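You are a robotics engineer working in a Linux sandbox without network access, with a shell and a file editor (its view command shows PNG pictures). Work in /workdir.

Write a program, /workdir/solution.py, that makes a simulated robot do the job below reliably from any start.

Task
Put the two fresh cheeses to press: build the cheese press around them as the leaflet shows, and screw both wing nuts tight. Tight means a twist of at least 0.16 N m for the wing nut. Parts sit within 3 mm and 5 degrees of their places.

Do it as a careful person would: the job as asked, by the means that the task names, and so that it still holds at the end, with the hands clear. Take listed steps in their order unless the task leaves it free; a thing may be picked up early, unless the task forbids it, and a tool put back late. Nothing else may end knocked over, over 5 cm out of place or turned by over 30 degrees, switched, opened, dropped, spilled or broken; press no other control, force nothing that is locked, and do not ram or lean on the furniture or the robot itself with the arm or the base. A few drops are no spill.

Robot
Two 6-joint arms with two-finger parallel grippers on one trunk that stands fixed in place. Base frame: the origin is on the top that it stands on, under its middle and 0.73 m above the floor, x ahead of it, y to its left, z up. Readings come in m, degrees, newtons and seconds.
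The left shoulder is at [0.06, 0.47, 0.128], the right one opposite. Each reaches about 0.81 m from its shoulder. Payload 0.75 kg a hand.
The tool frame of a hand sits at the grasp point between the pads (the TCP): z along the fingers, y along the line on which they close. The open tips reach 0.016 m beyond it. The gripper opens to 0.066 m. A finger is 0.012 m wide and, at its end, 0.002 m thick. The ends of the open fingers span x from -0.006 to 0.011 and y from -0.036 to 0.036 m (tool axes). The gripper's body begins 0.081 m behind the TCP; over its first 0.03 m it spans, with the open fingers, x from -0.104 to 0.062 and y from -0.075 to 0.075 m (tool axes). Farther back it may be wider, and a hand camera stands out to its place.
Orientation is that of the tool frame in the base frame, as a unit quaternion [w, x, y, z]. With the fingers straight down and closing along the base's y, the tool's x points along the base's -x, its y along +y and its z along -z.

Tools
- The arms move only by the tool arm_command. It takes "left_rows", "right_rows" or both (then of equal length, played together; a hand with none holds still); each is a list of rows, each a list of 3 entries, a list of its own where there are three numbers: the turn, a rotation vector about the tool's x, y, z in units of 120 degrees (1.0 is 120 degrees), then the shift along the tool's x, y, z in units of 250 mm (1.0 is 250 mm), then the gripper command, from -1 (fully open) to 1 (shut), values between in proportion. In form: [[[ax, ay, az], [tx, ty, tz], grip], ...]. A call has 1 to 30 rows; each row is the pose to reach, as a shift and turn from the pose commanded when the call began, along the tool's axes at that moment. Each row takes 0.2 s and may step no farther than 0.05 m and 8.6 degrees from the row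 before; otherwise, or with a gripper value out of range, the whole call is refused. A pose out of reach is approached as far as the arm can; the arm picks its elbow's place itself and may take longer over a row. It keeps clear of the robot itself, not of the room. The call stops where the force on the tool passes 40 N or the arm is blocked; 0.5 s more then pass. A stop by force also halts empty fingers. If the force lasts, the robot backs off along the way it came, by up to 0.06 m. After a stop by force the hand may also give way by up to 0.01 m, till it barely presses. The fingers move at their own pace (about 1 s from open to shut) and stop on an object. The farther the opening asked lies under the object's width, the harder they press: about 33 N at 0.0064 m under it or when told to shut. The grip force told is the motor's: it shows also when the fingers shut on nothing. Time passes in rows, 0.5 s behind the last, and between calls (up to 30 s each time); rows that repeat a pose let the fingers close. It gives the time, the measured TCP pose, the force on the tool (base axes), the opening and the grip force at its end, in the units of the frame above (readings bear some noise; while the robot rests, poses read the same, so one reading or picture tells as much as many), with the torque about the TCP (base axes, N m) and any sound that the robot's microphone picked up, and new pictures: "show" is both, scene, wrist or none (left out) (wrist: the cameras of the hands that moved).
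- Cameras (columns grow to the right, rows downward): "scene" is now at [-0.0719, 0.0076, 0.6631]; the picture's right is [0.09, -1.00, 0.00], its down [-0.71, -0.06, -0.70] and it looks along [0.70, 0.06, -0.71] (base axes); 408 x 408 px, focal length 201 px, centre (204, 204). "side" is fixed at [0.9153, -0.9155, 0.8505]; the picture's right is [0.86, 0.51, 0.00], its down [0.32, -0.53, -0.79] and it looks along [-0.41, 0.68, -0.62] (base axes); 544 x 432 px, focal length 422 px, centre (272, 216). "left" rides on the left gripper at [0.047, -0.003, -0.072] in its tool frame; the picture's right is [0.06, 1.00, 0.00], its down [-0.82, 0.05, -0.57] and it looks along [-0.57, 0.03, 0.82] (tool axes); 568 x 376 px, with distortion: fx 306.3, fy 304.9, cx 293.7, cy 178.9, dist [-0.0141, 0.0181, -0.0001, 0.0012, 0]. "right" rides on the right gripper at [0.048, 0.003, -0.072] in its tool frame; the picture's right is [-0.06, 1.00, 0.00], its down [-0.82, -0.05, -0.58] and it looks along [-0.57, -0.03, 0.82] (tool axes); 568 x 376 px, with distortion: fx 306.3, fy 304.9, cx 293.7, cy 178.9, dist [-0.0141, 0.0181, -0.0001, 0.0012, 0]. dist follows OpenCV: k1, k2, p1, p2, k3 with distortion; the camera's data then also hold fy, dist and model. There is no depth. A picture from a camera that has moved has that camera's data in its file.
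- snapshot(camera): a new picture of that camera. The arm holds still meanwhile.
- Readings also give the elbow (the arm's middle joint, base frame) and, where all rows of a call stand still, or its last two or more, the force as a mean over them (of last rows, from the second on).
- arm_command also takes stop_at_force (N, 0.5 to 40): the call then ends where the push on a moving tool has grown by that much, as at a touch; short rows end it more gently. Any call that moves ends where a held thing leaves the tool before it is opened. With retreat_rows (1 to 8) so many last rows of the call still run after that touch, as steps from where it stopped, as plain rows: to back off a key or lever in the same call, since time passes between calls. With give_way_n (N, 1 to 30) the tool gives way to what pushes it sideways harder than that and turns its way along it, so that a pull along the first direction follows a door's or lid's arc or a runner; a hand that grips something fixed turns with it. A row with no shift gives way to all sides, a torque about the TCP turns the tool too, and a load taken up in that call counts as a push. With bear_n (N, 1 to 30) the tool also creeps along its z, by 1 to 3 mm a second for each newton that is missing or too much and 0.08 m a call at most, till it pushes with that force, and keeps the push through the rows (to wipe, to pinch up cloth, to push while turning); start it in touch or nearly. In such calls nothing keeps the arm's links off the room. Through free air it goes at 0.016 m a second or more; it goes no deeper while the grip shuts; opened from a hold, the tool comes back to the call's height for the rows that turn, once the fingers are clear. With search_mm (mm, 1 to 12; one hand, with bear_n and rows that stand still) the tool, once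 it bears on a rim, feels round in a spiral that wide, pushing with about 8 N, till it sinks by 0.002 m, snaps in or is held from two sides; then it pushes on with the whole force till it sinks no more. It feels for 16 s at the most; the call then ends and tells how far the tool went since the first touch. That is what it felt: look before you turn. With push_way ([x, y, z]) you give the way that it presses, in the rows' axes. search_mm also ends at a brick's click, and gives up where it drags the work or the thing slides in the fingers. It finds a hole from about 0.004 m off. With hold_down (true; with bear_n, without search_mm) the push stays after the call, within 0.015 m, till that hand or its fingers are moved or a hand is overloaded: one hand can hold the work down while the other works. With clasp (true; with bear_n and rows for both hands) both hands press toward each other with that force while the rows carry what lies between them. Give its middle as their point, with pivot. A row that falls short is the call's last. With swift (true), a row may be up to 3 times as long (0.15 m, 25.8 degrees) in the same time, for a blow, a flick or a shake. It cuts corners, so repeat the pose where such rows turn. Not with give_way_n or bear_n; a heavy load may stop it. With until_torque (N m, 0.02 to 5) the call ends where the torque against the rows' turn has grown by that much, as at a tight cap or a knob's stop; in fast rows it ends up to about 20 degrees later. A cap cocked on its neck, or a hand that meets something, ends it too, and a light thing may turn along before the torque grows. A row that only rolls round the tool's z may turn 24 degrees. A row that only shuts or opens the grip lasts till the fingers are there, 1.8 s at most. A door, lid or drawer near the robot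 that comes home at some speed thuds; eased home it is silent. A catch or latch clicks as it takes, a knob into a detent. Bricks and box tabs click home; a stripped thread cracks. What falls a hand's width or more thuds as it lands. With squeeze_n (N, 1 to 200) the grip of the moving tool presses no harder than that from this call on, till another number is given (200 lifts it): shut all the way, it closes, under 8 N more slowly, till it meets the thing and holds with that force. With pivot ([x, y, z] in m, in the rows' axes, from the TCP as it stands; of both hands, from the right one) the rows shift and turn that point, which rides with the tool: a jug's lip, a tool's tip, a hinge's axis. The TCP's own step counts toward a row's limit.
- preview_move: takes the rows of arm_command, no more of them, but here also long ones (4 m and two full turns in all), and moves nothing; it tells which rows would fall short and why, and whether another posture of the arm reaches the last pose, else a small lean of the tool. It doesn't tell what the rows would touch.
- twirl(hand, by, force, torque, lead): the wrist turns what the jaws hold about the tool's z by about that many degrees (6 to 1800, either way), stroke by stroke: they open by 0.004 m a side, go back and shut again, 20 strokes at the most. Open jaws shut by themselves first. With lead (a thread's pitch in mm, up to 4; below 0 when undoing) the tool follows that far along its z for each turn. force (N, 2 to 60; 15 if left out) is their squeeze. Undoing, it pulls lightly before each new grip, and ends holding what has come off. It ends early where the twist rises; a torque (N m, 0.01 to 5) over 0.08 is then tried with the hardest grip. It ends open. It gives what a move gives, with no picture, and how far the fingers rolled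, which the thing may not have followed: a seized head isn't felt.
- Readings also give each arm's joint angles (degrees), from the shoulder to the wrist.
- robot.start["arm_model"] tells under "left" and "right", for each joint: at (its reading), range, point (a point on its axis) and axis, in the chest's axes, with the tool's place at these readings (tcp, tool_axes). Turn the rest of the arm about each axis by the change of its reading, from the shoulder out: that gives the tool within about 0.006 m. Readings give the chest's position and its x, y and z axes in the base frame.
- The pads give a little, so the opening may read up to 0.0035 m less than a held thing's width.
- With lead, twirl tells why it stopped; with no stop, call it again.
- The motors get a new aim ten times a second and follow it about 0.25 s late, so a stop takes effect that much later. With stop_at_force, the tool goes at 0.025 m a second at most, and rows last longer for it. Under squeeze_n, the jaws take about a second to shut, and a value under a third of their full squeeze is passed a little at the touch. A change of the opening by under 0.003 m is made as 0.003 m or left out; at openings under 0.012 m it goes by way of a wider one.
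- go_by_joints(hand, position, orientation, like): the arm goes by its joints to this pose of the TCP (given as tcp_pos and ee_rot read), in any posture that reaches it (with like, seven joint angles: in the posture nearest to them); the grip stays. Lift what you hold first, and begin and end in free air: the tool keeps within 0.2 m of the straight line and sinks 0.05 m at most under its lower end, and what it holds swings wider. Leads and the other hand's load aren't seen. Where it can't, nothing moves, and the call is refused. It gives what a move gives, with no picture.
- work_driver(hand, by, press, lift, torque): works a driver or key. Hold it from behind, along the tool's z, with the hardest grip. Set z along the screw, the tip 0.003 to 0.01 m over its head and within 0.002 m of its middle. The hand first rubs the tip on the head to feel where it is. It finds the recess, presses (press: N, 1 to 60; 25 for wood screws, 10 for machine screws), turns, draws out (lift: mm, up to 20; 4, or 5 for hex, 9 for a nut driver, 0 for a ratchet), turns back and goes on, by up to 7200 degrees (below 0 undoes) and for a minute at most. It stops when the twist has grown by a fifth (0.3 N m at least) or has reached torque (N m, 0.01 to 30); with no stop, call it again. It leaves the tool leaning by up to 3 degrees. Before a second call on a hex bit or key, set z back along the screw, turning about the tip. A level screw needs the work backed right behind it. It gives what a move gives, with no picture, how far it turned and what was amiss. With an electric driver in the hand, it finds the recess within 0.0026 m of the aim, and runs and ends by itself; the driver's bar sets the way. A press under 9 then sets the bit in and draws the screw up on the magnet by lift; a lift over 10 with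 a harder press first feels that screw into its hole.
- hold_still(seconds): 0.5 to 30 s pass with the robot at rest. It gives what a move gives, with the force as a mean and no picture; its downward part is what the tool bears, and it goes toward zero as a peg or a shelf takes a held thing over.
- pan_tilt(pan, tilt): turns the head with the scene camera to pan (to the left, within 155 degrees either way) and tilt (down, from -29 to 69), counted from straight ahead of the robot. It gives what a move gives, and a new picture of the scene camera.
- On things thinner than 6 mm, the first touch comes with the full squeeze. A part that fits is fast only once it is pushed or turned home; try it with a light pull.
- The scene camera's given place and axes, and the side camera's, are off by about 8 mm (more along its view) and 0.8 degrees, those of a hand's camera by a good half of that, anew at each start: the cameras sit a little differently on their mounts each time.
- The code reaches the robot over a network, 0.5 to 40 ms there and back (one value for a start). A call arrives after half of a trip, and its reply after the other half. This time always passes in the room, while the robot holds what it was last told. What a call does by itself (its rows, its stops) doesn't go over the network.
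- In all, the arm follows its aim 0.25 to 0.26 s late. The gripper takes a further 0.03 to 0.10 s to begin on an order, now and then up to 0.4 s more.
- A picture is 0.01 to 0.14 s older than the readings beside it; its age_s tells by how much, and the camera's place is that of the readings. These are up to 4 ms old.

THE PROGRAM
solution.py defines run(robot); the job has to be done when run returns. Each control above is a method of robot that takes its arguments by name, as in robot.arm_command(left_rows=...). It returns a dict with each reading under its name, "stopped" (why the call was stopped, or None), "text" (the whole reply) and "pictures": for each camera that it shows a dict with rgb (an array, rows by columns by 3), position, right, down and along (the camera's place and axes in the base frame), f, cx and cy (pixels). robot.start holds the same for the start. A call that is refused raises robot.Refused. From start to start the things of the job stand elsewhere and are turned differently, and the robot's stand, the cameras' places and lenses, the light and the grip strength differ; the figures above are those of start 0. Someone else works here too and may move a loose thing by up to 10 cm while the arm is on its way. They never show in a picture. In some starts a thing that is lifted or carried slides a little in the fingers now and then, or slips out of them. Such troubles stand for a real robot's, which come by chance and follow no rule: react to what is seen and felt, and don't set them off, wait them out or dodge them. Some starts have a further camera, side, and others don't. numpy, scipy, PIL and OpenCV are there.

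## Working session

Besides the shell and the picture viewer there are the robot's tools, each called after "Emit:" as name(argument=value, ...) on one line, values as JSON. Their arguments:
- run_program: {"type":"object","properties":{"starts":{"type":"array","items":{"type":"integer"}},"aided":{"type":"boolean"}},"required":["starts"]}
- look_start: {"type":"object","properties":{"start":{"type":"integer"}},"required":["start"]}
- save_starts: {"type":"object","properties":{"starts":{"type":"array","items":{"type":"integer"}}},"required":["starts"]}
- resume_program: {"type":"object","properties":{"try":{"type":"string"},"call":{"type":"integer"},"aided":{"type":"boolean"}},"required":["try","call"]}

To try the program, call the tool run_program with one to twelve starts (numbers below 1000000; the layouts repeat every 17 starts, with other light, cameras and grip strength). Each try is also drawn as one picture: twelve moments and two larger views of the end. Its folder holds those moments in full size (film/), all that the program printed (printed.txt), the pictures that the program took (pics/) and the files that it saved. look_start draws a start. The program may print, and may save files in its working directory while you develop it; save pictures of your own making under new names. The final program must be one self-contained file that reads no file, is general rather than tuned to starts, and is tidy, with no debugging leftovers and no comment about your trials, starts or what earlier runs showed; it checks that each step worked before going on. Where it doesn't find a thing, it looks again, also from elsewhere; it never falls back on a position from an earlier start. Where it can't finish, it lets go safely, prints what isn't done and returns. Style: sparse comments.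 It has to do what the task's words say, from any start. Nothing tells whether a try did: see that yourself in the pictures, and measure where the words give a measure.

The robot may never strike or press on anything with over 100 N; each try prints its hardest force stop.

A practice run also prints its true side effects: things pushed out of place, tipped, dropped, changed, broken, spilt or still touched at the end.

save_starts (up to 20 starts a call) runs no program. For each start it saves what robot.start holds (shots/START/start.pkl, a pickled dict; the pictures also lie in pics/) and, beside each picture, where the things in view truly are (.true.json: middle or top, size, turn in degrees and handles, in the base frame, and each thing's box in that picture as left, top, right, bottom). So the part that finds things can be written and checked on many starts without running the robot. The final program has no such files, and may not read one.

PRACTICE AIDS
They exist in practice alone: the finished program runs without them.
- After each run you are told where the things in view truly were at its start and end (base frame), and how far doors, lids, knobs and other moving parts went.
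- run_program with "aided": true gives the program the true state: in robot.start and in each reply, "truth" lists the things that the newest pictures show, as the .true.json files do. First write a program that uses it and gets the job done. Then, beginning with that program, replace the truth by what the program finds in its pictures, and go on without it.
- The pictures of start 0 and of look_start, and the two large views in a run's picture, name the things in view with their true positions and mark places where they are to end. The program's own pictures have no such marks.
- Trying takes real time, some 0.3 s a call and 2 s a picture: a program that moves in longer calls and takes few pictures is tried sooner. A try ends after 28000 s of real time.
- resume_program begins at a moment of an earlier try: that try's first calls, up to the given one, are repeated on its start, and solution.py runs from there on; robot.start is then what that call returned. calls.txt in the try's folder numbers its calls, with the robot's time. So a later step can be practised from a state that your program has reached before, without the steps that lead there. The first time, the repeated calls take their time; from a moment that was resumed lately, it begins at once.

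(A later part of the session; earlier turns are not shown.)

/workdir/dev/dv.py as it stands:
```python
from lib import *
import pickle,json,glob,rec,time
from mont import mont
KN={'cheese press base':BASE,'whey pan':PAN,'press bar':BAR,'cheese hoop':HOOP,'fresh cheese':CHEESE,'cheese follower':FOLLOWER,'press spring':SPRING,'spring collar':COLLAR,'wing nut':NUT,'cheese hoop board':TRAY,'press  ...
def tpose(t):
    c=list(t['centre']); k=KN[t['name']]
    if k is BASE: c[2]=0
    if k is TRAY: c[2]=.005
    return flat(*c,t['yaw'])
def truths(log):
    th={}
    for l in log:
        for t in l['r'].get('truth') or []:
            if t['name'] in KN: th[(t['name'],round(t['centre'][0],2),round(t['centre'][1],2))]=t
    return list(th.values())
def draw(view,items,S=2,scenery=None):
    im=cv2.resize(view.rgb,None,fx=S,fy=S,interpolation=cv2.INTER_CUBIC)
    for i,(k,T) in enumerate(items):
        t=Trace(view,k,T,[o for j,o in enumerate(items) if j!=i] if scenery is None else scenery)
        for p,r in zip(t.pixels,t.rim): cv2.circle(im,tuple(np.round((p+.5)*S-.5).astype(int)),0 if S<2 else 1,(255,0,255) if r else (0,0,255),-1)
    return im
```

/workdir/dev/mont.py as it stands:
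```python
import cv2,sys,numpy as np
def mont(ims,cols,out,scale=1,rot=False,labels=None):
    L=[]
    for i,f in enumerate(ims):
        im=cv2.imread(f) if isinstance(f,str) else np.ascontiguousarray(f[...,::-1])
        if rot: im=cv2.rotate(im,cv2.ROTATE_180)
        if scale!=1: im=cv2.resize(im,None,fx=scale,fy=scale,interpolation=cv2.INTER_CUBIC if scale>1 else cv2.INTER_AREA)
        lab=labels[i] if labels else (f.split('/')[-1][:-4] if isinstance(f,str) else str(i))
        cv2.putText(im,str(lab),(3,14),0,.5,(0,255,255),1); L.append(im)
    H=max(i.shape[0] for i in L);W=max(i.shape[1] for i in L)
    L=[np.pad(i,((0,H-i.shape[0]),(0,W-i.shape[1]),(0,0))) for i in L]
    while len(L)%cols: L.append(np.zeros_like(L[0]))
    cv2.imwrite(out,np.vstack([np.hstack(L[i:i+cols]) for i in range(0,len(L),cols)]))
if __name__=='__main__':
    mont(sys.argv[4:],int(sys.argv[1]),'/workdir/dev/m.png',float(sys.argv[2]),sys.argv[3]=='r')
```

Emit:
run_program(starts=[102,103], aided=true)

```text
start 102: the program ran to its end; ended at 69 s after 20 calls; force stops 0; side effects: none; picture: runs/014_start102/film.png
truly, at the start (base frame, m): cheese press base middle [0.473, 0.076, 0.08], turned 9.0 degrees; whey pan middle [0.465, -0.286, 0.019], turned 179.0 degrees; press bar middle [0.438, -0.101, 0.016], turned 163.0 degrees; cheese hoop middle [0.674, 0.23, 0.03], turned 153.0 degrees; fresh cheese middle [0.555, 0.247, 0.025], turned -55.0 degrees; cheese follower middle [0.453, 0.292, 0.028], turned 30.0 degrees; press spring middle [0.599, -0.348, 0.025], turned -118.0 degrees; spring collar middle [0.506, -0.368, 0.012], turned 7.0 degrees; cheese hoop middle [0.69, 0.403, 0.03], turned 1.0 degrees; fresh cheese middle [0.495, 0.443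, 0.025], turned -135.0 degrees; cheese follower middle [0.385, 0.393, 0.028], turned -63.0 degrees; press spring middle [0.646, -0.379, 0.015], turned -113.0 degrees; spring collar middle [0.588, -0.284, 0.015], turned 89.0 degrees; wing nut middle [0.634, -0.264, 0.018], turned -90.0 degrees; wing nut middle [0.506, -0.205, 0.018], turned -13.0 degrees; leaflet middle [0.18, 0.088, 0.133], turned 91.0 degrees
truly, at the end (base frame, m): cheese press base middle [0.473, 0.076, 0.08], turned 9.0 degrees; whey pan middle [0.465, -0.286, 0.019], turned 179.0 degrees; press bar middle [0.438, -0.101, 0.016], turned 163.0 degrees; cheese hoop middle [0.674, 0.23, 0.03], turned 153.0 degrees; fresh cheese middle [0.555, 0.247, 0.025], turned -55.0 degrees; cheese follower middle [0.453, 0.292, 0.028], turned 30.0 degrees; press spring middle [0.599, -0.348, 0.025], turned -118.0 degrees; spring collar middle [0.506, -0.368, 0.012], turned 7.0 degrees; cheese hoop middle [0.69, 0.403, 0.03], turned 1.0 degrees; fresh cheese middle [0.495, 0.443, 0.025], turned -135.0 degrees; cheese follower middle [0.385, 0.393, 0.028], turned -63.0 degrees; press spring middle [0.646, -0.379, 0.015], turned -113.0 degrees; spring collar middle [0.588, -0.284, 0.015], turned 89.0 degrees; wing nut middle [0.634, -0.264, 0.018], turned -90.0 degrees; wing nut middle [0.506, -0.205, 0.018], turned -13.0 degrees; cheese hoop board middle [0.516, 0.342, 0.005], turned 88.0 degrees

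start 103: the program ran to its end; ended at 69 s after 20 calls; force stops 0; side effects: none; picture: runs/014_start103/film.png
truly, at the start (base frame, m): cheese press base middle [0.459, 0.063, 0.08], turned -169.0 degrees; whey pan middle [0.399, -0.274, 0.019], turned -89.0 degrees; press bar middle [0.47, -0.118, 0.015], turned -1.0 degrees; cheese hoop middle [0.619, 0.286, 0.034], turned 82.0 degrees; fresh cheese middle [0.524, 0.218, 0.022], turned -153.0 degrees; cheese follower middle [0.41, 0.353, 0.028], turned -148.0 degrees; press spring middle [0.487, -0.272, 0.025], turned -177.0 degrees; spring collar middle [0.629, -0.183, 0.015], turned -177.0 degrees; cheese hoop middle [0.633, 0.385, 0.034], turned 82.0 degrees; fresh cheese middle [0.536, 0.4, 0.025], turned 82.0 degrees; cheese follower middle [0.44, 0.444, 0.028], turned -56.0 degrees; press spring middle [0.612, -0.329, 0.025], turned -91.0 degrees; spring collar middle [0.537, -0.378, 0.011], turned 122.0 degrees; wing nut middle [0.541, -0.279, 0.018], turned -178.0 degrees; wing nut middle [0.529, -0.211, 0.018], turned -128.0 degrees; leaflet middle [0.189, 0.146, 0.133], turned 85.0 degrees
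truly, at the end (base frame, m): cheese press base middle [0.459, 0.063, 0.08], turned -169.0 degrees; whey pan middle [0.399, -0.274, 0.019], turned -89.0 degrees; press bar middle [0.47, -0.118, 0.015], turned -1.0 degrees; cheese hoop middle [0.619, 0.286, 0.034], turned 82.0 degrees; fresh cheese middle [0.524, 0.218, 0.022], turned -153.0 degrees; cheese follower middle [0.41, 0.353, 0.028], turned -148.0 degrees; press spring middle [0.487, -0.272, 0.025], turned -177.0 degrees; spring collar middle [0.629, -0.183, 0.015], turned -177.0 degrees; cheese hoop middle [0.633, 0.385, 0.034], turned 82.0 degrees; fresh cheese middle [0.536, 0.4, 0.025], turned 82.0 degrees; cheese follower middle [0.44, 0.444, 0.028], turned -56.0 degrees; press spring middle [0.612, -0.329, 0.025], turned -91.0 degrees; spring collar middle [0.537, -0.378, 0.011], turned 122.0 degrees; wing nut middle [0.541, -0.279, 0.018], turned -178.0 degrees; wing nut middle [0.529, -0.211, 0.018], turned -128.0 degrees; cheese hoop board middle [0.529, 0.35, 0.005], turned 82.0 degrees
```

```bash
cd /workdir/dev; python mont.py 4 0.75 n $(ls ../runs/014_start103/pics/*_left.png ../runs/014_start103/pics/*_right.png | grep -v /000_)
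```

```text
(no output)
```

View /workdir/dev/m.png

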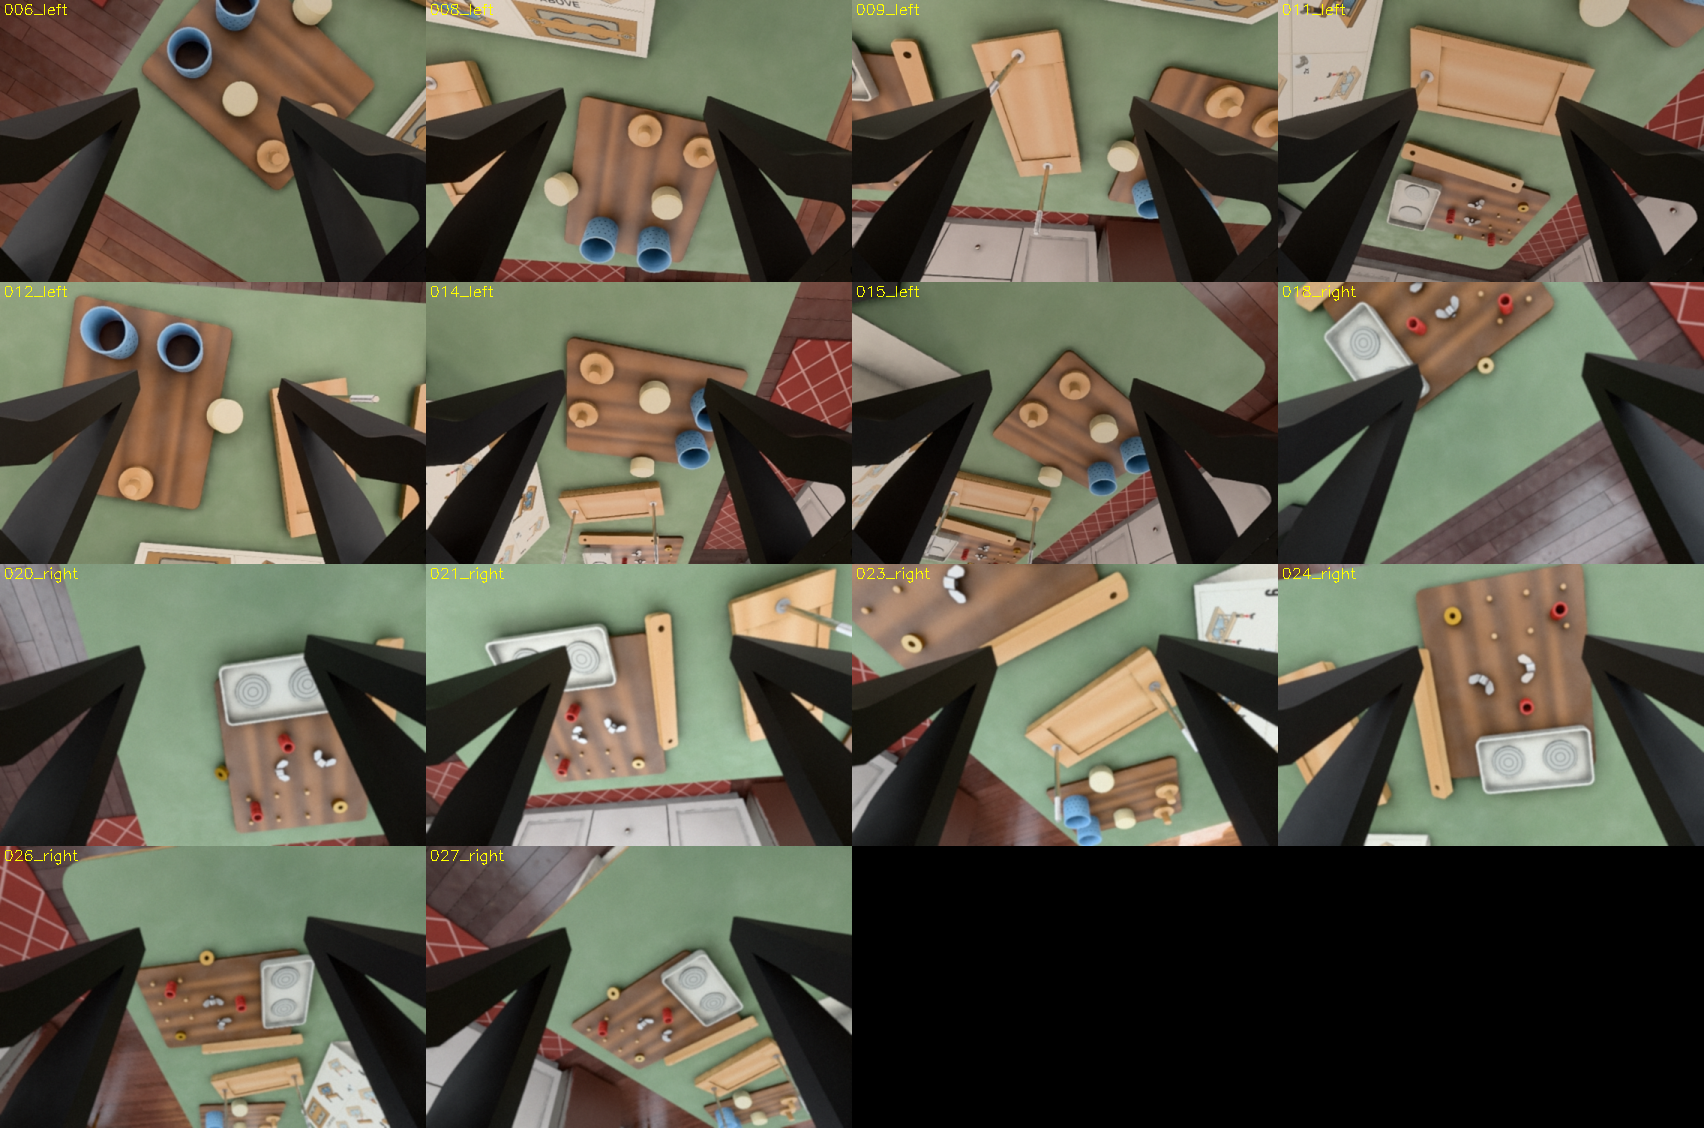

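Emit:
run_program(starts=[104,105,106,107,108,109,110,111], aided=true)

```text
start 104: the program ran to its end; ended at 69 s after 20 calls; force stops 0; side effects: none; picture: runs/015_start104/film.png
truly, at the start (base frame, m): cheese press base middle [0.438, -0.075, 0.08], turned 152.0 degrees; whey pan middle [0.381, -0.461, 0.019], turned 37.0 degrees; press bar middle [0.468, -0.271, 0.019], turned -173.0 degrees; cheese hoop middle [0.636, 0.146, 0.03], turned -47.0 degrees; fresh cheese middle [0.458, 0.164, 0.025], turned -54.0 degrees; cheese follower middle [0.404, 0.264, 0.028], turned 169.0 degrees; press spring middle [0.591, -0.482, 0.01], turned -175.0 degrees; spring collar middle [0.569, -0.377, 0.015], turned 95.0 degrees; cheese hoop middle [0.602, 0.257, 0.034], turned -129.0 degrees; fresh cheese middle [0.483, 0.289, 0.025], turned 161.0 degrees; cheese follower middle [0.426, 0.368, 0.028], turned 107.0 degrees; press spring middle [0.522, -0.431, 0.025], turned 95.0 degrees; spring collar middle [0.517, -0.382, 0.015], turned 95.0 degrees; wing nut middle [0.565, -0.325, 0.021], turned 95.0 degrees; wing nut middle [0.377, -0.333, 0.018], turned -47.0 degrees; leaflet middle [0.169, -0.1, 0.133], turned 92.0 degrees
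truly, at the end (base frame, m): cheese press base middle [0.438, -0.075, 0.08], turned 152.0 degrees; whey pan middle [0.381, -0.461, 0.019], turned 37.0 degrees; press bar middle [0.468, -0.271, 0.019], turned -173.0 degrees; cheese hoop middle [0.636, 0.146, 0.03], turned -47.0 degrees; fresh cheese middle [0.458, 0.164, 0.025], turned -54.0 degrees; cheese follower middle [0.404, 0.264, 0.028], turned 169.0 degrees; press spring middle [0.591, -0.482, 0.01], turned -175.0 degrees; spring collar middle [0.569, -0.377, 0.015], turned 95.0 degrees; cheese hoop middle [0.602, 0.257, 0.034], turned -129.0 degrees; fresh cheese middle [0.483, 0.289, 0.025], turned 161.0 degrees; cheese follower middle [0.426, 0.368, 0.028], turned 107.0 degrees; press spring middle [0.522, -0.431, 0.025], turned 95.0 degrees; spring collar middle [0.517, -0.382, 0.015], turned 95.0 degrees; wing nut middle [0.565, -0.325, 0.021], turned 95.0 degrees; wing nut middle [0.377, -0.333, 0.018], turned -47.0 degrees; press bar board middle [0.446, -0.348, 0.009], turned 95.0 degrees

start 105: the program ran to its end; ended at 69 s after 20 calls; force stops 0; side effects: none; picture: runs/015_start105/film.png
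truly, at the start (base frame, m): cheese press base middle [0.469, 0.005, 0.08], turned 172.0 degrees; whey pan middle [0.387, -0.333, 0.019], turned 144.0 degrees; press bar middle [0.562, -0.15, 0.019], turned -2.0 degrees; cheese hoop middle [0.623, 0.3, 0.034], turned 90.0 degrees; fresh cheese middle [0.598, 0.177, 0.015], turned -7.0 degrees; cheese follower middle [0.448, 0.249, 0.028], turned -34.0 degrees; press spring middle [0.518, -0.383, 0.015], turned 43.0 degrees; spring collar middle [0.592, -0.361, 0.015], turned -179.0 degrees; cheese hoop middle [0.358, 0.462, 0.029], turned -168.0 degrees; fresh cheese middle [0.617, 0.411, 0.025], turned 16.0 degrees; cheese follower middle [0.401, 0.368, 0.028], turned -175.0 degrees; press spring middle [0.567, -0.317, 0.025], turned -125.0 degrees; spring collar middle [0.635, -0.353, 0.015], turned 89.0 degrees; wing nut middle [0.648, -0.236, 0.021], turned 91.0 degrees; wing nut middle [0.516, -0.219, 0.018], turned 2.0 degrees; leaflet middle [0.201, 0.048, 0.133], turned 93.0 degrees
truly, at the end (base frame, m): cheese press base middle [0.469, 0.005, 0.08], turned 172.0 degrees; whey pan middle [0.387, -0.333, 0.019], turned 144.0 degrees; press bar middle [0.562, -0.15, 0.019], turned -2.0 degrees; cheese hoop middle [0.623, 0.3, 0.034], turned 90.0 degrees; fresh cheese middle [0.598, 0.177, 0.015], turned -7.0 degrees; cheese follower middle [0.448, 0.249, 0.028], turned -34.0 degrees; press spring middle [0.518, -0.383, 0.015], turned 43.0 degrees; spring collar middle [0.592, -0.361, 0.015], turned -179.0 degrees; cheese hoop middle [0.358, 0.462, 0.029], turned -168.0 degrees; fresh cheese middle [0.617, 0.411, 0.025], turned 16.0 degrees; cheese follower middle [0.401, 0.368, 0.028], turned -175.0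 degrees; press spring middle [0.567, -0.317, 0.025], turned -125.0 degrees; spring collar middle [0.635, -0.353, 0.015], turned 89.0 degrees; wing nut middle [0.648, -0.236, 0.021], turned 91.0 degrees; wing nut middle [0.516, -0.219, 0.018], turned 2.0 degrees; cheese hoop board middle [0.525, 0.35, 0.005], turned 90.0 degrees

start 106: the program ran to its end; ended at 68 s after 20 calls; force stops 0; side effects: none; picture: runs/015_start106/film.png
truly, at the start (base frame, m): cheese press base middle [0.431, -0.056, 0.08], turned 114.0 degrees; whey pan middle [0.451, -0.408, 0.019], turned -173.0 degrees; press bar middle [0.49, -0.277, 0.019], turned -173.0 degrees; cheese hoop middle [0.641, 0.12, 0.032], turned -159.0 degrees; fresh cheese middle [0.548, 0.187, 0.025], turned -144.0 degrees; cheese follower middle [0.427, 0.2, 0.028], turned 90.0 degrees; press spring middle [0.63, -0.431, 0.025], turned 97.0 degrees; spring collar middle [0.624, -0.381, 0.015], turned 97.0 degrees; cheese hoop middle [0.681, 0.357, 0.03], turned 114.0 degrees; fresh cheese middle [0.533, 0.365, 0.025], turned -134.0 degrees; cheese follower middle [0.474, 0.276, 0.028], turned 154.0 degrees; press spring middle [0.53, -0.496, 0.009], turned 10.0 degrees; spring collar middle [0.572, -0.388, 0.015], turned 97.0 degrees; wing nut middle [0.592, -0.482, 0.008], turned 58.0 degrees; wing nut middle [0.566, -0.336, 0.021], turned 97.0 degrees; leaflet middle [0.183, 0.002, 0.133], turned 97.0 degrees
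truly, at the end (base frame, m): cheese press base middle [0.431, -0.056, 0.08], turned 114.0 degrees; whey pan middle [0.451, -0.408, 0.019], turned -173.0 degrees; press bar middle [0.49, -0.277, 0.019], turned -173.0 degrees; cheese hoop middle [0.641, 0.12, 0.032], turned -159.0 degrees; fresh cheese middle [0.548, 0.187, 0.025], turned -144.0 degrees; cheese follower middle [0.427, 0.2, 0.028], turned 90.0 degrees; press spring middle [0.63, -0.431, 0.025], turned 97.0 degrees; spring collar middle [0.624, -0.381, 0.015], turned 97.0 degrees; cheese hoop middle [0.681, 0.357, 0.03], turned 114.0 degrees; fresh cheese middle [0.533, 0.365, 0.025], turned -134.0 degrees; cheese follower middle [0.474, 0.276, 0.028], turned 154.0 degrees; press spring middle [0.53, -0.496, 0.009], turned 10.0 degrees; spring collar middle [0.572, -0.388, 0.015], turned 97.0 degrees; wing nut middle [0.592, -0.482, 0.008], turned 58.0 degrees; wing nut middle [0.566, -0.336, 0.021], turned 97.0 degrees; press bar board middle [0.5, -0.356, 0.009], turned 97.0 degrees

start 107: the program ran to its end; ended at 69 s after 20 calls; force stops 0; side effects: none; picture: runs/015_start107/film.png
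truly, at the start (base frame, m): cheese press base middle [0.476, -0.056, 0.08], turned -26.0 degrees; whey pan middle [0.436, -0.448, 0.019], turned 91.0 degrees; press bar middle [0.479, -0.261, 0.019], turned -179.0 degrees; cheese hoop middle [0.386, 0.373, 0.03], turned 68.0 degrees; fresh cheese middle [0.588, 0.167, 0.025], turned -66.0 degrees; cheese follower middle [0.426, 0.193, 0.028], turned 86.0 degrees; press spring middle [0.532, -0.463, 0.025], turned 102.0 degrees; spring collar middle [0.554, -0.383, 0.015], turned 94.0 degrees; cheese hoop middle [0.653, 0.335, 0.034], turned 31.0 degrees; fresh cheese middle [0.506, 0.292, 0.025], turned -173.0 degrees; cheese follower middle [0.432, 0.293, 0.028], turned 86.0 degrees; press spring middle [0.664, -0.438, 0.025], turned 99.0 degrees; spring collar middle [0.51, -0.39, 0.015], turned 103.0 degrees; wing nut middle [0.637, -0.369, 0.018], turned 120.0 degrees; wing nut middle [0.495, -0.205, 0.008], turned -164.0 degrees; leaflet middle [0.188, 0.027, 0.133], turned 82.0 degrees
truly, at the end (base frame, m): cheese press base middle [0.476, -0.056, 0.08], turned -26.0 degrees; whey pan middle [0.436, -0.448, 0.019], turned 91.0 degrees; press bar middle [0.479, -0.261, 0.019], turned -179.0 degrees; cheese hoop middle [0.386, 0.373, 0.03], turned 68.0 degrees; fresh cheese middle [0.588, 0.167, 0.025], turned -66.0 degrees; cheese follower middle [0.426, 0.193, 0.028], turned 86.0 degrees; press spring middle [0.532, -0.463, 0.025], turned 102.0 degrees; spring collar middle [0.554, -0.383, 0.015], turned 94.0 degrees; cheese hoop middle [0.653, 0.335, 0.034], turned 31.0 degrees; fresh cheese middle [0.506, 0.292, 0.025], turned -173.0 degrees; cheese follower middle [0.432, 0.293, 0.028], turned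 86.0 degrees; press spring middle [0.664, -0.438, 0.025], turned 99.0 degrees; spring collar middle [0.51, -0.39, 0.015], turned 103.0 degrees; wing nut middle [0.637, -0.369, 0.018], turned 120.0 degrees; wing nut middle [0.495, -0.205, 0.008], turned -164.0 degrees; press bar board middle [0.525, -0.35, 0.009], turned 90.0 degrees

start 108: the program ran to its end; ended at 68 s after 20 calls; force stops 0; side effects: none; picture: runs/015_start108/film.png
truly, at the start (base frame, m): cheese press base middle [0.451, 0.06, 0.08], turned 99.0 degrees; whey pan middle [0.45, -0.35, 0.019], turned 54.0 degrees; press bar middle [0.525, -0.17, 0.019], turned -180.0 degrees; cheese hoop middle [0.681, 0.281, 0.034], turned -40.0 degrees; fresh cheese middle [0.517, 0.265, 0.025], turned -107.0 degrees; cheese follower middle [0.419, 0.286, 0.028], turned -156.0 degrees; press spring middle [0.584, -0.383, 0.015], turned -51.0 degrees; spring collar middle [0.667, -0.305, 0.015], turned 170.0 degrees; cheese hoop middle [0.515, 0.468, 0.034], turned 132.0 degrees; fresh cheese middle [0.462, 0.382, 0.025], turned -86.0 degrees; cheese follower middle [0.372, 0.407, 0.025], turned -104.0 degrees; press spring middle [0.657, -0.348, 0.025], turned -36.0 degrees; spring collar middle [0.569, -0.279, 0.015], turned -21.0 degrees; wing nut middle [0.645, -0.238, 0.021], turned 90.0 degrees; wing nut middle [0.473, -0.112, 0.008], turned -144.0 degrees; leaflet middle [0.203, -0.022, 0.133], turned 91.0 degrees
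truly, at the end (base frame, m): cheese press base middle [0.451, 0.06, 0.08], turned 99.0 degrees; whey pan middle [0.45, -0.35, 0.019], turned 54.0 degrees; press bar middle [0.525, -0.17, 0.019], turned -180.0 degrees; cheese hoop middle [0.681, 0.281, 0.034], turned -40.0 degrees; fresh cheese middle [0.517, 0.265, 0.025], turned -107.0 degrees; cheese follower middle [0.419, 0.286, 0.028], turned -156.0 degrees; press spring middle [0.584, -0.383, 0.015], turned -51.0 degrees; spring collar middle [0.667, -0.305, 0.015], turned 170.0 degrees; cheese hoop middle [0.515, 0.468, 0.034], turned 132.0 degrees; fresh cheese middle [0.462, 0.382, 0.025], turned -86.0 degrees; cheese follower middle [0.372, 0.407, 0.025], turned -104.0 degrees; press spring middle [0.657, -0.348, 0.025], turned -36.0 degrees; spring collar middle [0.569, -0.279, 0.015], turned -21.0 degrees; wing nut middle [0.645, -0.238, 0.021], turned 90.0 degrees; wing nut middle [0.473, -0.112, 0.008], turned -144.0 degrees; cheese hoop board middle [0.535, 0.355, 0.005], turned 90.0 degrees

start 109: the program ran to its end; ended at 68 s after 20 calls; force stops 0; side effects: none; picture: runs/015_start109/film.png
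truly, at the start (base frame, m): cheese press base middle [0.429, 0.048, 0.08], turned 91.0 degrees; whey pan middle [0.47, -0.295, 0.019], turned 180.0 degrees; press bar middle [0.525, -0.17, 0.019], turned 180.0 degrees; cheese hoop middle [0.606, 0.275, 0.034], turned -162.0 degrees; fresh cheese middle [0.496, 0.247, 0.025], turned 63.0 degrees; cheese follower middle [0.42, 0.264, 0.028], turned 94.0 degrees; press spring middle [0.665, -0.367, 0.025], turned -144.0 degrees; spring collar middle [0.645, -0.29, 0.015], turned 90.0 degrees; cheese hoop middle [0.664, 0.467, 0.03], turned -175.0 degrees; fresh cheese middle [0.504, 0.424, 0.025], turned -20.0 degrees; cheese follower middle [0.369, 0.406, 0.028], turned -17.0 degrees; press spring middle [0.542, -0.4, 0.009], turned 178.0 degrees; spring collar middle [0.593, -0.29, 0.015], turned 90.0 degrees; wing nut middle [0.472, -0.375, 0.009], turned -156.0 degrees; wing nut middle [0.593, -0.238, 0.021], turned 90.0 degrees; leaflet middle [0.208, 0.105, 0.133], turned 81.0 degrees
truly, at the end (base frame, m): cheese press base middle [0.429, 0.048, 0.08], turned 91.0 degrees; whey pan middle [0.47, -0.295, 0.019], turned 180.0 degrees; press bar middle [0.525, -0.17, 0.019], turned 180.0 degrees; cheese hoop middle [0.606, 0.275, 0.034], turned -162.0 degrees; fresh cheese middle [0.496, 0.247, 0.025], turned 63.0 degrees; cheese follower middle [0.42, 0.264, 0.028], turned 94.0 degrees; press spring middle [0.665, -0.367, 0.025], turned -144.0 degrees; spring collar middle [0.645, -0.29, 0.015], turned 90.0 degrees; cheese hoop middle [0.664, 0.467, 0.03], turned -175.0 degrees; fresh cheese middle [0.504, 0.424, 0.025], turned -20.0 degrees; cheese follower middle [0.369, 0.406, 0.028], turned -17.0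 degrees; press spring middle [0.542, -0.4, 0.009], turned 178.0 degrees; spring collar middle [0.593, -0.29, 0.015], turned 90.0 degrees; wing nut middle [0.472, -0.375, 0.009], turned -156.0 degrees; wing nut middle [0.593, -0.238, 0.021], turned 90.0 degrees; cheese hoop board middle [0.512, 0.351, 0.005], turned 94.0 degrees

start 110: the program ran to its end; ended at 68 s after 20 calls; force stops 0; side effects: none; picture: runs/015_start110/film.png
truly, at the start (base frame, m): cheese press base middle [0.453, 0.059, 0.08], turned 118.0 degrees; whey pan middle [0.47, -0.295, 0.019], turned -180.0 degrees; press bar middle [0.48, -0.158, 0.019], turned -4.0 degrees; cheese hoop middle [0.619, 0.276, 0.034], turned 125.0 degrees; fresh cheese middle [0.478, 0.331, 0.025], turned 74.0 degrees; cheese follower middle [0.483, 0.253, 0.028], turned 88.0 degrees; press spring middle [0.631, -0.384, 0.015], turned -94.0 degrees; spring collar middle [0.468, -0.369, 0.015], turned 55.0 degrees; cheese hoop middle [0.67, 0.41, 0.031], turned -91.0 degrees; fresh cheese middle [0.525, 0.42, 0.025], turned -172.0 degrees; cheese follower middle [0.423, 0.467, 0.028], turned -72.0 degrees; press spring middle [0.637, -0.205, 0.025], turned 166.0 degrees; spring collar middle [0.623, -0.289, 0.015], turned -171.0 degrees; wing nut middle [0.536, -0.384, 0.008], turned -71.0 degrees; wing nut middle [0.488, -0.214, 0.018], turned 16.0 degrees; cheese hoop board middle [0.503, 0.355, 0.005], turned 88.0 degrees
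truly, at the end (base frame, m): cheese press base middle [0.453, 0.059, 0.08], turned 118.0 degrees; whey pan middle [0.47, -0.295, 0.019], turned -180.0 degrees; press bar middle [0.48, -0.158, 0.019], turned -4.0 degrees; cheese hoop middle [0.619, 0.276, 0.034], turned 125.0 degrees; fresh cheese middle [0.478, 0.331, 0.025], turned 74.0 degrees; cheese follower middle [0.483, 0.253, 0.028], turned 88.0 degrees; press spring middle [0.631, -0.384, 0.015], turned -94.0 degrees; spring collar middle [0.468, -0.369, 0.015], turned 55.0 degrees; cheese hoop middle [0.67, 0.41, 0.031], turned -91.0 degrees; fresh cheese middle [0.525, 0.42, 0.025], turned -172.0 degrees; cheese follower middle [0.423, 0.467, 0.028], turned -72.0 degrees; press spring middle [0.637, -0.205, 0.025], turned 166.0 degrees; spring collar middle [0.623, -0.289, 0.015], turned -171.0 degrees; wing nut middle [0.536, -0.384, 0.008], turned -71.0 degrees; wing nut middle [0.488, -0.214, 0.018], turned 16.0 degrees; cheese hoop board middle [0.503, 0.355, 0.005], turned 88.0 degrees

start 111: the program ran to its end; ended at 69 s after 20 calls; force stops 0; side effects: none; picture: runs/015_start111/film.png
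truly, at the start (base frame, m): cheese press base middle [0.467, 0.076, 0.08], turned 79.0 degrees; whey pan middle [0.434, -0.349, 0.019], turned -90.0 degrees; press bar middle [0.53, -0.174, 0.019], turned -177.0 degrees; cheese hoop middle [0.54, 0.493, 0.03], turned -67.0 degrees; fresh cheese middle [0.499, 0.276, 0.025], turned -114.0 degrees; cheese follower middle [0.418, 0.346, 0.028], turned 31.0 degrees; press spring middle [0.64, -0.38, 0.015], turned -15.0 degrees; spring collar middle [0.655, -0.289, 0.015], turned 93.0 degrees; cheese hoop middle [0.654, 0.431, 0.034], turned 52.0 degrees; fresh cheese middle [0.669, 0.328, 0.025], turned 79.0 degrees; cheese follower middle [0.423, 0.453, 0.028], turned 136.0 degrees; press spring middle [0.596, -0.306, 0.025], turned -166.0 degrees; spring collar middle [0.517, -0.371, 0.015], turned -91.0 degrees; wing nut middle [0.613, -0.221, 0.018], turned 8.0 degrees; wing nut middle [0.459, -0.123, 0.008], turned -120.0 degrees; leaflet middle [0.243, -0.079, 0.133], turned 93.0 degrees
truly, at the end (base frame, m): cheese press base middle [0.467, 0.076, 0.08], turned 79.0 degrees; whey pan middle [0.434, -0.349, 0.019], turned -90.0 degrees; press bar middle [0.53, -0.174, 0.019], turned -177.0 degrees; cheese hoop middle [0.54, 0.493, 0.03], turned -67.0 degrees; fresh cheese middle [0.499, 0.276, 0.025], turned -114.0 degrees; cheese follower middle [0.418, 0.346, 0.028], turned 31.0 degrees; press spring middle [0.64, -0.38, 0.015], turned -15.0 degrees; spring collar middle [0.655, -0.289, 0.015], turned 93.0 degrees; cheese hoop middle [0.654, 0.431, 0.034], turned 52.0 degrees; fresh cheese middle [0.669, 0.328, 0.025], turned 79.0 degrees; cheese follower middle [0.423, 0.453, 0.028], turned 136.0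 degrees; press spring middle [0.596, -0.306, 0.025], turned -166.0 degrees; spring collar middle [0.517, -0.371, 0.015], turned -91.0 degrees; wing nut middle [0.613, -0.221, 0.018], turned 8.0 degrees; wing nut middle [0.459, -0.123, 0.008], turned -120.0 degrees; cheese hoop board middle [0.524, 0.354, 0.005], turned 90.0 degrees
```

Emit:
run_program(starts=[112,113,114,115,116,117,118], aided=true)

```text
start 112: the program ran to its end; ended at 69 s after 20 calls; force stops 0; side effects: none; picture: runs/016_start112/film.png
truly, at the start (base frame, m): cheese press base middle [0.49, -0.049, 0.08], turned -24.0 degrees; whey pan middle [0.381, -0.398, 0.019], turned 95.0 degrees; press bar middle [0.509, -0.275, 0.019], turned -177.0 degrees; cheese hoop middle [0.616, 0.388, 0.03], turned -2.0 degrees; fresh cheese middle [0.428, 0.114, 0.021], turned -122.0 degrees; cheese follower middle [0.51, 0.23, 0.028], turned 150.0 degrees; press spring middle [0.657, -0.459, 0.025], turned 91.0 degrees; spring collar middle [0.614, -0.477, 0.011], turned -126.0 degrees; cheese hoop middle [0.663, 0.21, 0.034], turned -55.0 degrees; fresh cheese middle [0.357, 0.329, 0.02], turned -99.0 degrees; cheese follower middle [0.483, 0.364, 0.028], turned 19.0 degrees; press spring middle [0.548, -0.47, 0.025], turned 86.0 degrees; spring collar middle [0.583, -0.417, 0.015], turned -67.0 degrees; wing nut middle [0.632, -0.337, 0.021], turned 93.0 degrees; wing nut middle [0.58, -0.339, 0.021], turned 93.0 degrees; leaflet middle [0.193, -0.141, 0.133], turned 94.0 degrees
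truly, at the end (base frame, m): cheese press base middle [0.49, -0.049, 0.08], turned -24.0 degrees; whey pan middle [0.381, -0.398, 0.019], turned 95.0 degrees; press bar middle [0.509, -0.275, 0.019], turned -177.0 degrees; cheese hoop middle [0.616, 0.388, 0.03], turned -2.0 degrees; fresh cheese middle [0.428, 0.114, 0.021], turned -122.0 degrees; cheese follower middle [0.51, 0.23, 0.028], turned 150.0 degrees; press spring middle [0.657, -0.459, 0.025], turned 91.0 degrees; spring collar middle [0.614, -0.477, 0.011], turned -126.0 degrees; cheese hoop middle [0.663, 0.21, 0.034], turned -55.0 degrees; fresh cheese middle [0.357, 0.329, 0.02], turned -99.0 degrees; cheese follower middle [0.483, 0.364, 0.028], turned 19.0 degrees; press spring middle [0.548, -0.47, 0.025], turned 86.0 degrees; spring collar middle [0.583, -0.417, 0.015], turned -67.0 degrees; wing nut middle [0.632, -0.337, 0.021], turned 93.0 degrees; wing nut middle [0.58, -0.339, 0.021], turned 93.0 degrees; press bar board middle [0.513, -0.355, 0.009], turned 93.0 degrees

start 113: the program ran to its end; ended at 68 s after 20 calls; force stops 0; side effects: none; picture: runs/016_start113/film.png
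truly, at the start (base frame, m): cheese press base middle [0.494, -0.031, 0.08], turned 174.0 degrees; whey pan middle [0.47, -0.395, 0.019], turned 180.0 degrees; press bar middle [0.521, -0.238, 0.019], turned -17.0 degrees; cheese hoop middle [0.646, 0.196, 0.034], turned 128.0 degrees; fresh cheese middle [0.516, 0.207, 0.025], turned 136.0 degrees; cheese follower middle [0.44, 0.153, 0.028], turned 167.0 degrees; press spring middle [0.639, -0.314, 0.025], turned -145.0 degrees; spring collar middle [0.616, -0.484, 0.005], turned -43.0 degrees; cheese hoop middle [0.626, 0.35, 0.034], turned -5.0 degrees; fresh cheese middle [0.4, 0.35, 0.025], turned -180.0 degrees; cheese follower middle [0.356, 0.272, 0.024], turned -1.0 degrees; press spring middle [0.465, -0.495, 0.009], turned 0.0 degrees; spring collar middle [0.39, -0.316, 0.015], turned 119.0 degrees; wing nut middle [0.626, -0.397, 0.018], turned 135.0 degrees; wing nut middle [0.593, -0.338, 0.021], turned 90.0 degrees; leaflet middle [0.179, -0.071, 0.133], turned 90.0 degrees
truly, at the end (base frame, m): cheese press base middle [0.494, -0.031, 0.08], turned 174.0 degrees; whey pan middle [0.47, -0.395, 0.019], turned 180.0 degrees; press bar middle [0.521, -0.238, 0.019], turned -17.0 degrees; cheese hoop middle [0.646, 0.196, 0.034], turned 128.0 degrees; fresh cheese middle [0.516, 0.207, 0.025], turned 136.0 degrees; cheese follower middle [0.44, 0.153, 0.028], turned 167.0 degrees; press spring middle [0.639, -0.314, 0.025], turned -145.0 degrees; spring collar middle [0.616, -0.484, 0.005], turned -43.0 degrees; cheese hoop middle [0.626, 0.35, 0.034], turned -5.0 degrees; fresh cheese middle [0.4, 0.35, 0.025], turned -180.0 degrees; cheese follower middle [0.356, 0.272, 0.024], turned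 -1.0 degrees; press spring middle [0.465, -0.495, 0.009], turned 0.0 degrees; spring collar middle [0.39, -0.316, 0.015], turned 119.0 degrees; wing nut middle [0.626, -0.397, 0.018], turned 135.0 degrees; wing nut middle [0.593, -0.338, 0.021], turned 90.0 degrees; press bar board middle [0.525, -0.35, 0.009], turned 90.0 degrees

start 114: the program ran to its end; ended at 69 s after 20 calls; force stops 0; side effects: none; picture: runs/016_start114/film.png
truly, at the start (base frame, m): cheese press base middle [0.434, 0.032, 0.08], turned -149.0 degrees; whey pan middle [0.352, -0.407, 0.019], turned -91.0 degrees; press bar middle [0.444, -0.233, 0.019], turned 1.0 degrees; cheese hoop middle [0.573, 0.25, 0.034], turned 90.0 degrees; fresh cheese middle [0.468, 0.212, 0.025], turned -51.0 degrees; cheese follower middle [0.371, 0.22, 0.028], turned -13.0 degrees; press spring middle [0.537, -0.41, 0.025], turned -94.0 degrees; spring collar middle [0.595, -0.339, 0.015], turned 96.0 degrees; cheese hoop middle [0.609, 0.346, 0.034], turned -136.0 degrees; fresh cheese middle [0.304, 0.381, 0.02], turned -8.0 degrees; cheese follower middle [0.411, 0.379, 0.028], turned 175.0 degrees; press spring middle [0.473, -0.428, 0.025], turned 99.0 degrees; spring collar middle [0.589, -0.404, 0.015], turned -175.0 degrees; wing nut middle [0.604, -0.24, 0.018], turned 15.0 degrees; wing nut middle [0.434, -0.131, 0.008], turned -123.0 degrees; leaflet middle [0.16, -0.051, 0.133], turned 89.0 degrees
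truly, at the end (base frame, m): cheese press base middle [0.434, 0.032, 0.08], turned -149.0 degrees; whey pan middle [0.352, -0.407, 0.019], turned -91.0 degrees; press bar middle [0.444, -0.233, 0.019], turned 1.0 degrees; cheese hoop middle [0.573, 0.25, 0.034], turned 90.0 degrees; fresh cheese middle [0.468, 0.212, 0.025], turned -51.0 degrees; cheese follower middle [0.371, 0.22, 0.028], turned -13.0 degrees; press spring middle [0.537, -0.41, 0.025], turned -94.0 degrees; spring collar middle [0.595, -0.339, 0.015], turned 96.0 degrees; cheese hoop middle [0.609, 0.346, 0.034], turned -136.0 degrees; fresh cheese middle [0.304, 0.381, 0.02], turned -8.0 degrees; cheese follower middle [0.411, 0.379, 0.028], turned 175.0 degrees; press spring middle [0.473, -0.428, 0.025], turned 99.0 degrees; spring collar middle [0.589, -0.404, 0.015], turned -175.0 degrees; wing nut middle [0.604, -0.24, 0.018], turned 15.0 degrees; wing nut middle [0.434, -0.131, 0.008], turned -123.0 degrees; press bar board middle [0.472, -0.312, 0.009], turned 96.0 degrees

start 115: the program ran to its end; ended at 69 s after 20 calls; force stops 0; side effects: none; picture: runs/016_start115/film.png
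truly, at the start (base frame, m): cheese press base middle [0.459, -0.055, 0.08], turned 92.0 degrees; whey pan middle [0.466, -0.405, 0.019], turned -180.0 degrees; press bar middle [0.441, -0.31, 0.019], turned 10.0 degrees; cheese hoop middle [0.399, 0.185, 0.034], turned 42.0 degrees; fresh cheese middle [0.498, 0.116, 0.022], turned -167.0 degrees; cheese follower middle [0.564, 0.225, 0.028], turned -175.0 degrees; press spring middle [0.623, -0.325, 0.025], turned -105.0 degrees; spring collar middle [0.602, -0.485, 0.012], turned -132.0 degrees; cheese hoop middle [0.633, 0.315, 0.034], turned 167.0 degrees; fresh cheese middle [0.532, 0.354, 0.025], turned 22.0 degrees; cheese follower middle [0.377, 0.284, 0.024], turned -57.0 degrees; press spring middle [0.419, -0.474, 0.025], turned 10.0 degrees; spring collar middle [0.615, -0.394, 0.015], turned 3.0 degrees; wing nut middle [0.659, -0.401, 0.018], turned -64.0 degrees; wing nut middle [0.42, -0.227, 0.008], turned 136.0 degrees; leaflet middle [0.212, 0.044, 0.133], turned 93.0 degrees
truly, at the end (base frame, m): cheese press base middle [0.459, -0.055, 0.08], turned 92.0 degrees; whey pan middle [0.466, -0.405, 0.019], turned -180.0 degrees; press bar middle [0.441, -0.31, 0.019], turned 10.0 degrees; cheese hoop middle [0.399, 0.185, 0.034], turned 42.0 degrees; fresh cheese middle [0.498, 0.116, 0.022], turned -167.0 degrees; cheese follower middle [0.564, 0.225, 0.028], turned -175.0 degrees; press spring middle [0.623, -0.325, 0.025], turned -105.0 degrees; spring collar middle [0.602, -0.485, 0.012], turned -132.0 degrees; cheese hoop middle [0.633, 0.315, 0.034], turned 167.0 degrees; fresh cheese middle [0.532, 0.354, 0.025], turned 22.0 degrees; cheese follower middle [0.377, 0.284, 0.024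], turned -57.0 degrees; press spring middle [0.419, -0.474, 0.025], turned 10.0 degrees; spring collar middle [0.615, -0.394, 0.015], turned 3.0 degrees; wing nut middle [0.659, -0.401, 0.018], turned -64.0 degrees; wing nut middle [0.42, -0.227, 0.008], turned 136.0 degrees; press bar board middle [0.521, -0.36, 0.009], turned 90.0 degrees

start 116: the program ran to its end; ended at 68 s after 20 calls; force stops 0; side effects: none; picture: runs/016_start116/film.png
truly, at the start (base frame, m): cheese press base middle [0.492, 0.06, 0.08], turned 27.0 degrees; whey pan middle [0.47, -0.295, 0.019], turned -180.0 degrees; press bar middle [0.445, -0.137, 0.019], turned 161.0 degrees; cheese hoop middle [0.62, 0.287, 0.034], turned 86.0 degrees; fresh cheese middle [0.517, 0.314, 0.025], turned -71.0 degrees; cheese follower middle [0.413, 0.332, 0.028], turned -108.0 degrees; press spring middle [0.645, -0.34, 0.025], turned 90.0 degrees; spring collar middle [0.528, -0.378, 0.011], turned -134.0 degrees; cheese hoop middle [0.679, 0.399, 0.034], turned -24.0 degrees; fresh cheese middle [0.507, 0.46, 0.025], turned -73.0 degrees; cheese follower middle [0.374, 0.426, 0.026], turned 116.0 degrees; press spring middle [0.603, -0.315, 0.025], turned -124.0 degrees; spring collar middle [0.416, -0.377, 0.011], turned 167.0 degrees; wing nut middle [0.593, -0.378, 0.009], turned -111.0 degrees; wing nut middle [0.597, -0.217, 0.018], turned -4.0 degrees; leaflet middle [0.192, 0.106, 0.133], turned 87.0 degrees
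truly, at the end (base frame, m): cheese press base middle [0.492, 0.06, 0.08], turned 27.0 degrees; whey pan middle [0.47, -0.295, 0.019], turned -180.0 degrees; press bar middle [0.445, -0.137, 0.019], turned 161.0 degrees; cheese hoop middle [0.62, 0.287, 0.034], turned 86.0 degrees; fresh cheese middle [0.517, 0.314, 0.025], turned -71.0 degrees; cheese follower middle [0.413, 0.332, 0.028], turned -108.0 degrees; press spring middle [0.645, -0.34, 0.025], turned 90.0 degrees; spring collar middle [0.528, -0.378, 0.011], turned -134.0 degrees; cheese hoop middle [0.679, 0.399, 0.034], turned -24.0 degrees; fresh cheese middle [0.507, 0.46, 0.025], turned -73.0 degrees; cheese follower middle [0.374, 0.426, 0.026], turned 116.0 degrees; press spring middle [0.603, -0.315, 0.025], turned -124.0 degrees; spring collar middle [0.416, -0.377, 0.011], turned 167.0 degrees; wing nut middle [0.593, -0.378, 0.009], turned -111.0 degrees; wing nut middle [0.597, -0.217, 0.018], turned -4.0 degrees; cheese hoop board middle [0.526, 0.344, 0.005], turned 86.0 degrees

start 117: the program ran to its end; ended at 69 s after 20 calls; force stops 0; side effects: none; picture: runs/016_start117/film.png
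truly, at the start (base frame, m): cheese press base middle [0.459, -0.057, 0.08], turned 111.0 degrees; whey pan middle [0.43, -0.395, 0.019], turned -163.0 degrees; press bar middle [0.511, -0.286, 0.019], turned -175.0 degrees; cheese hoop middle [0.696, 0.148, 0.03], turned 73.0 degrees; fresh cheese middle [0.504, 0.182, 0.025], turned 84.0 degrees; cheese follower middle [0.415, 0.134, 0.028], turned -27.0 degrees; press spring middle [0.645, -0.445, 0.025], turned 95.0 degrees; spring collar middle [0.641, -0.395, 0.015], turned 95.0 degrees; cheese hoop middle [0.699, 0.348, 0.03], turned -56.0 degrees; fresh cheese middle [0.515, 0.359, 0.025], turned -137.0 degrees; cheese follower middle [0.432, 0.33, 0.028], turned -155.0 degrees; press spring middle [0.516, -0.478, 0.025], turned 84.0 degrees; spring collar middle [0.556, -0.425, 0.015], turned 159.0 degrees; wing nut middle [0.562, -0.482, 0.018], turned 38.0 degrees; wing nut middle [0.584, -0.348, 0.021], turned 95.0 degrees; leaflet middle [0.199, -0.052, 0.133], turned 89.0 degrees
truly, at the end (base frame, m): cheese press base middle [0.459, -0.057, 0.08], turned 111.0 degrees; whey pan middle [0.43, -0.395, 0.019], turned -163.0 degrees; press bar middle [0.511, -0.286, 0.019], turned -175.0 degrees; cheese hoop middle [0.696, 0.148, 0.03], turned 73.0 degrees; fresh cheese middle [0.504, 0.182, 0.025], turned 84.0 degrees; cheese follower middle [0.415, 0.134, 0.028], turned -27.0 degrees; press spring middle [0.645, -0.445, 0.025], turned 95.0 degrees; spring collar middle [0.641, -0.395, 0.015], turned 95.0 degrees; cheese hoop middle [0.699, 0.348, 0.03], turned -56.0 degrees; fresh cheese middle [0.515, 0.359, 0.025], turned -137.0 degrees; cheese follower middle [0.432, 0.33, 0.028], turned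 -155.0 degrees; press spring middle [0.516, -0.478, 0.025], turned 84.0 degrees; spring collar middle [0.556, -0.425, 0.015], turned 159.0 degrees; wing nut middle [0.562, -0.482, 0.018], turned 38.0 degrees; wing nut middle [0.584, -0.348, 0.021], turned 95.0 degrees; press bar board middle [0.518, -0.366, 0.009], turned 95.0 degrees

start 118: the program ran to its end; ended at 68 s after 20 calls; force stops 0; side effects: none; picture: runs/016_start118/film.png
truly, at the start (base frame, m): cheese press base middle [0.484, 0.079, 0.08], turned 5.0 degrees; whey pan middle [0.462, -0.39, 0.017], turned 108.0 degrees; press bar middle [0.525, -0.17, 0.019], turned -180.0 degrees; cheese hoop middle [0.62, 0.487, 0.03], turned -73.0 degrees; fresh cheese middle [0.501, 0.253, 0.025], turned -131.0 degrees; cheese follower middle [0.419, 0.329, 0.028], turned -154.0 degrees; press spring middle [0.599, -0.401, 0.01], turned -2.0 degrees; spring collar middle [0.645, -0.29, 0.015], turned 90.0 degrees; cheese hoop middle [0.59, 0.389, 0.034], turned -178.0 degrees; fresh cheese middle [0.502, 0.444, 0.025], turned 86.0 degrees; cheese follower middle [0.4, 0.455, 0.028], turned 98.0 degrees; press spring middle [0.582, -0.298, 0.025], turned -113.0 degrees; spring collar middle [0.655, -0.357, 0.015], turned -124.0 degrees; wing nut middle [0.667, -0.249, 0.017], turned 171.0 degrees; wing nut middle [0.533, -0.216, 0.018], turned 173.0 degrees; leaflet middle [0.198, -0.06, 0.133], turned 79.0 degrees
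truly, at the end (base frame, m): cheese press base middle [0.484, 0.079, 0.08], turned 5.0 degrees; whey pan middle [0.462, -0.39, 0.017], turned 108.0 degrees; press bar middle [0.525, -0.17, 0.019], turned -180.0 degrees; cheese hoop middle [0.62, 0.487, 0.03], turned -73.0 degrees; fresh cheese middle [0.501, 0.253, 0.025], turned -131.0 degrees; cheese follower middle [0.419, 0.329, 0.028], turned -154.0 degrees; press spring middle [0.599, -0.401, 0.01], turned -2.0 degrees; spring collar middle [0.645, -0.29, 0.015], turned 90.0 degrees; cheese hoop middle [0.59, 0.389, 0.034], turned -178.0 degrees; fresh cheese middle [0.502, 0.444, 0.025], turned 86.0 degrees; cheese follower middle [0.4, 0.455, 0.028], turned 98.0 degrees; press spring middle [0.582, -0.298, 0.025], turned -113.0 degrees; spring collar middle [0.655, -0.357, 0.015], turned -124.0 degrees; wing nut middle [0.667, -0.249, 0.017], turned 171.0 degrees; wing nut middle [0.533, -0.216, 0.018], turned 173.0 degrees; cheese hoop board middle [0.515, 0.349, 0.005], turned 87.0 degrees
```

```bash
cd /workdir/dev; cat > t23.py <<'E'
from dv import *
for f in sorted(glob.glob('../runs/01[456]_start1*/log.pkl')):
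    log=pickle.load(open(f,'rb'))['log']; th={}
    for l in log:
        for t in l['r'].get('truth') or []: th[(t['name'],round(t['centre'][0],2),round(t['centre'][1],2))]=t
    print(f[8:20],len(th),[(t['name'][-9:],t['size'],t['yaw']) for t in th.values() if 'board' in t['name']])
print({t['name'] for t in th.values()})
E
python t23.py
```

```text
014_start102 18 [('oop board', [0.24, 0.3, 0.01], 88.0), ('bar board', [0.24, 0.3, 0.018], 89.0)]
014_start103 18 [('oop board', [0.24, 0.3, 0.01], 82.0), ('bar board', [0.24, 0.3, 0.018], 90.0)]
015_start104 18 [('bar board', [0.24, 0.3, 0.018], 95.0), ('oop board', [0.24, 0.3, 0.01], 93.0)]
015_start105 18 [('oop board', [0.24, 0.3, 0.01], 90.0), ('bar board', [0.24, 0.3, 0.018], 91.0)]
015_start106 18 [('bar board', [0.24, 0.3, 0.018], 97.0), ('oop board', [0.24, 0.3, 0.01], 90.0)]
015_start107 18 [('bar board', [0.24, 0.3, 0.018], 90.0), ('oop board', [0.24, 0.3, 0.01], 86.0)]
015_start108 18 [('oop board', [0.24, 0.3, 0.01], 90.0), ('bar board', [0.24, 0.3, 0.018], 90.0)]
015_start109 18 [('oop board', [0.24, 0.3, 0.01], 94.0), ('bar board', [0.24, 0.3, 0.018], 90.0)]
015_start110 18 [('oop board', [0.24, 0.3, 0.01], 88.0), ('bar board', [0.24, 0.3, 0.018], 90.0)]
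015_start111 18 [('oop board', [0.24, 0.3, 0.01], 90.0), ('bar board', [0.24, 0.3, 0.018], 93.0)]
016_start112 18 [('bar board', [0.24, 0.3, 0.018], 93.0), ('oop board', [0.24, 0.3, 0.01], 89.0)]
016_start113 18 [('bar board', [0.24, 0.3, 0.018], 90.0), ('oop board', [0.24, 0.3, 0.01], 96.0)]
016_start114 18 [('oop board', [0.24, 0.3, 0.01], 90.0), ('bar board', [0.24, 0.3, 0.018], 96.0)]
016_start115 18 [('bar board', [0.24, 0.3, 0.018], 90.0), ('oop board', [0.24, 0.3, 0.01], 89.0)]
016_start116 18 [('oop board', [0.24, 0.3, 0.01], 86.0), ('bar board', [0.24, 0.3, 0.018], 90.0)]
016_start117 18 [('bar board', [0.24, 0.3, 0.018], 95.0), ('oop board', [0.24, 0.3, 0.01], 92.0)]
016_start118 18 [('oop board', [0.24, 0.3, 0.01], 87.0), ('bar board', [0.24, 0.3, 0.018], 90.0)]
{'leaflet', 'whey pan', 'spring collar', 'cheese follower', 'cheese press base', 'press bar', 'cheese hoop', 'press bar board', 'fresh cheese', 'press spring', 'cheese hoop board', 'wing nut'}
```

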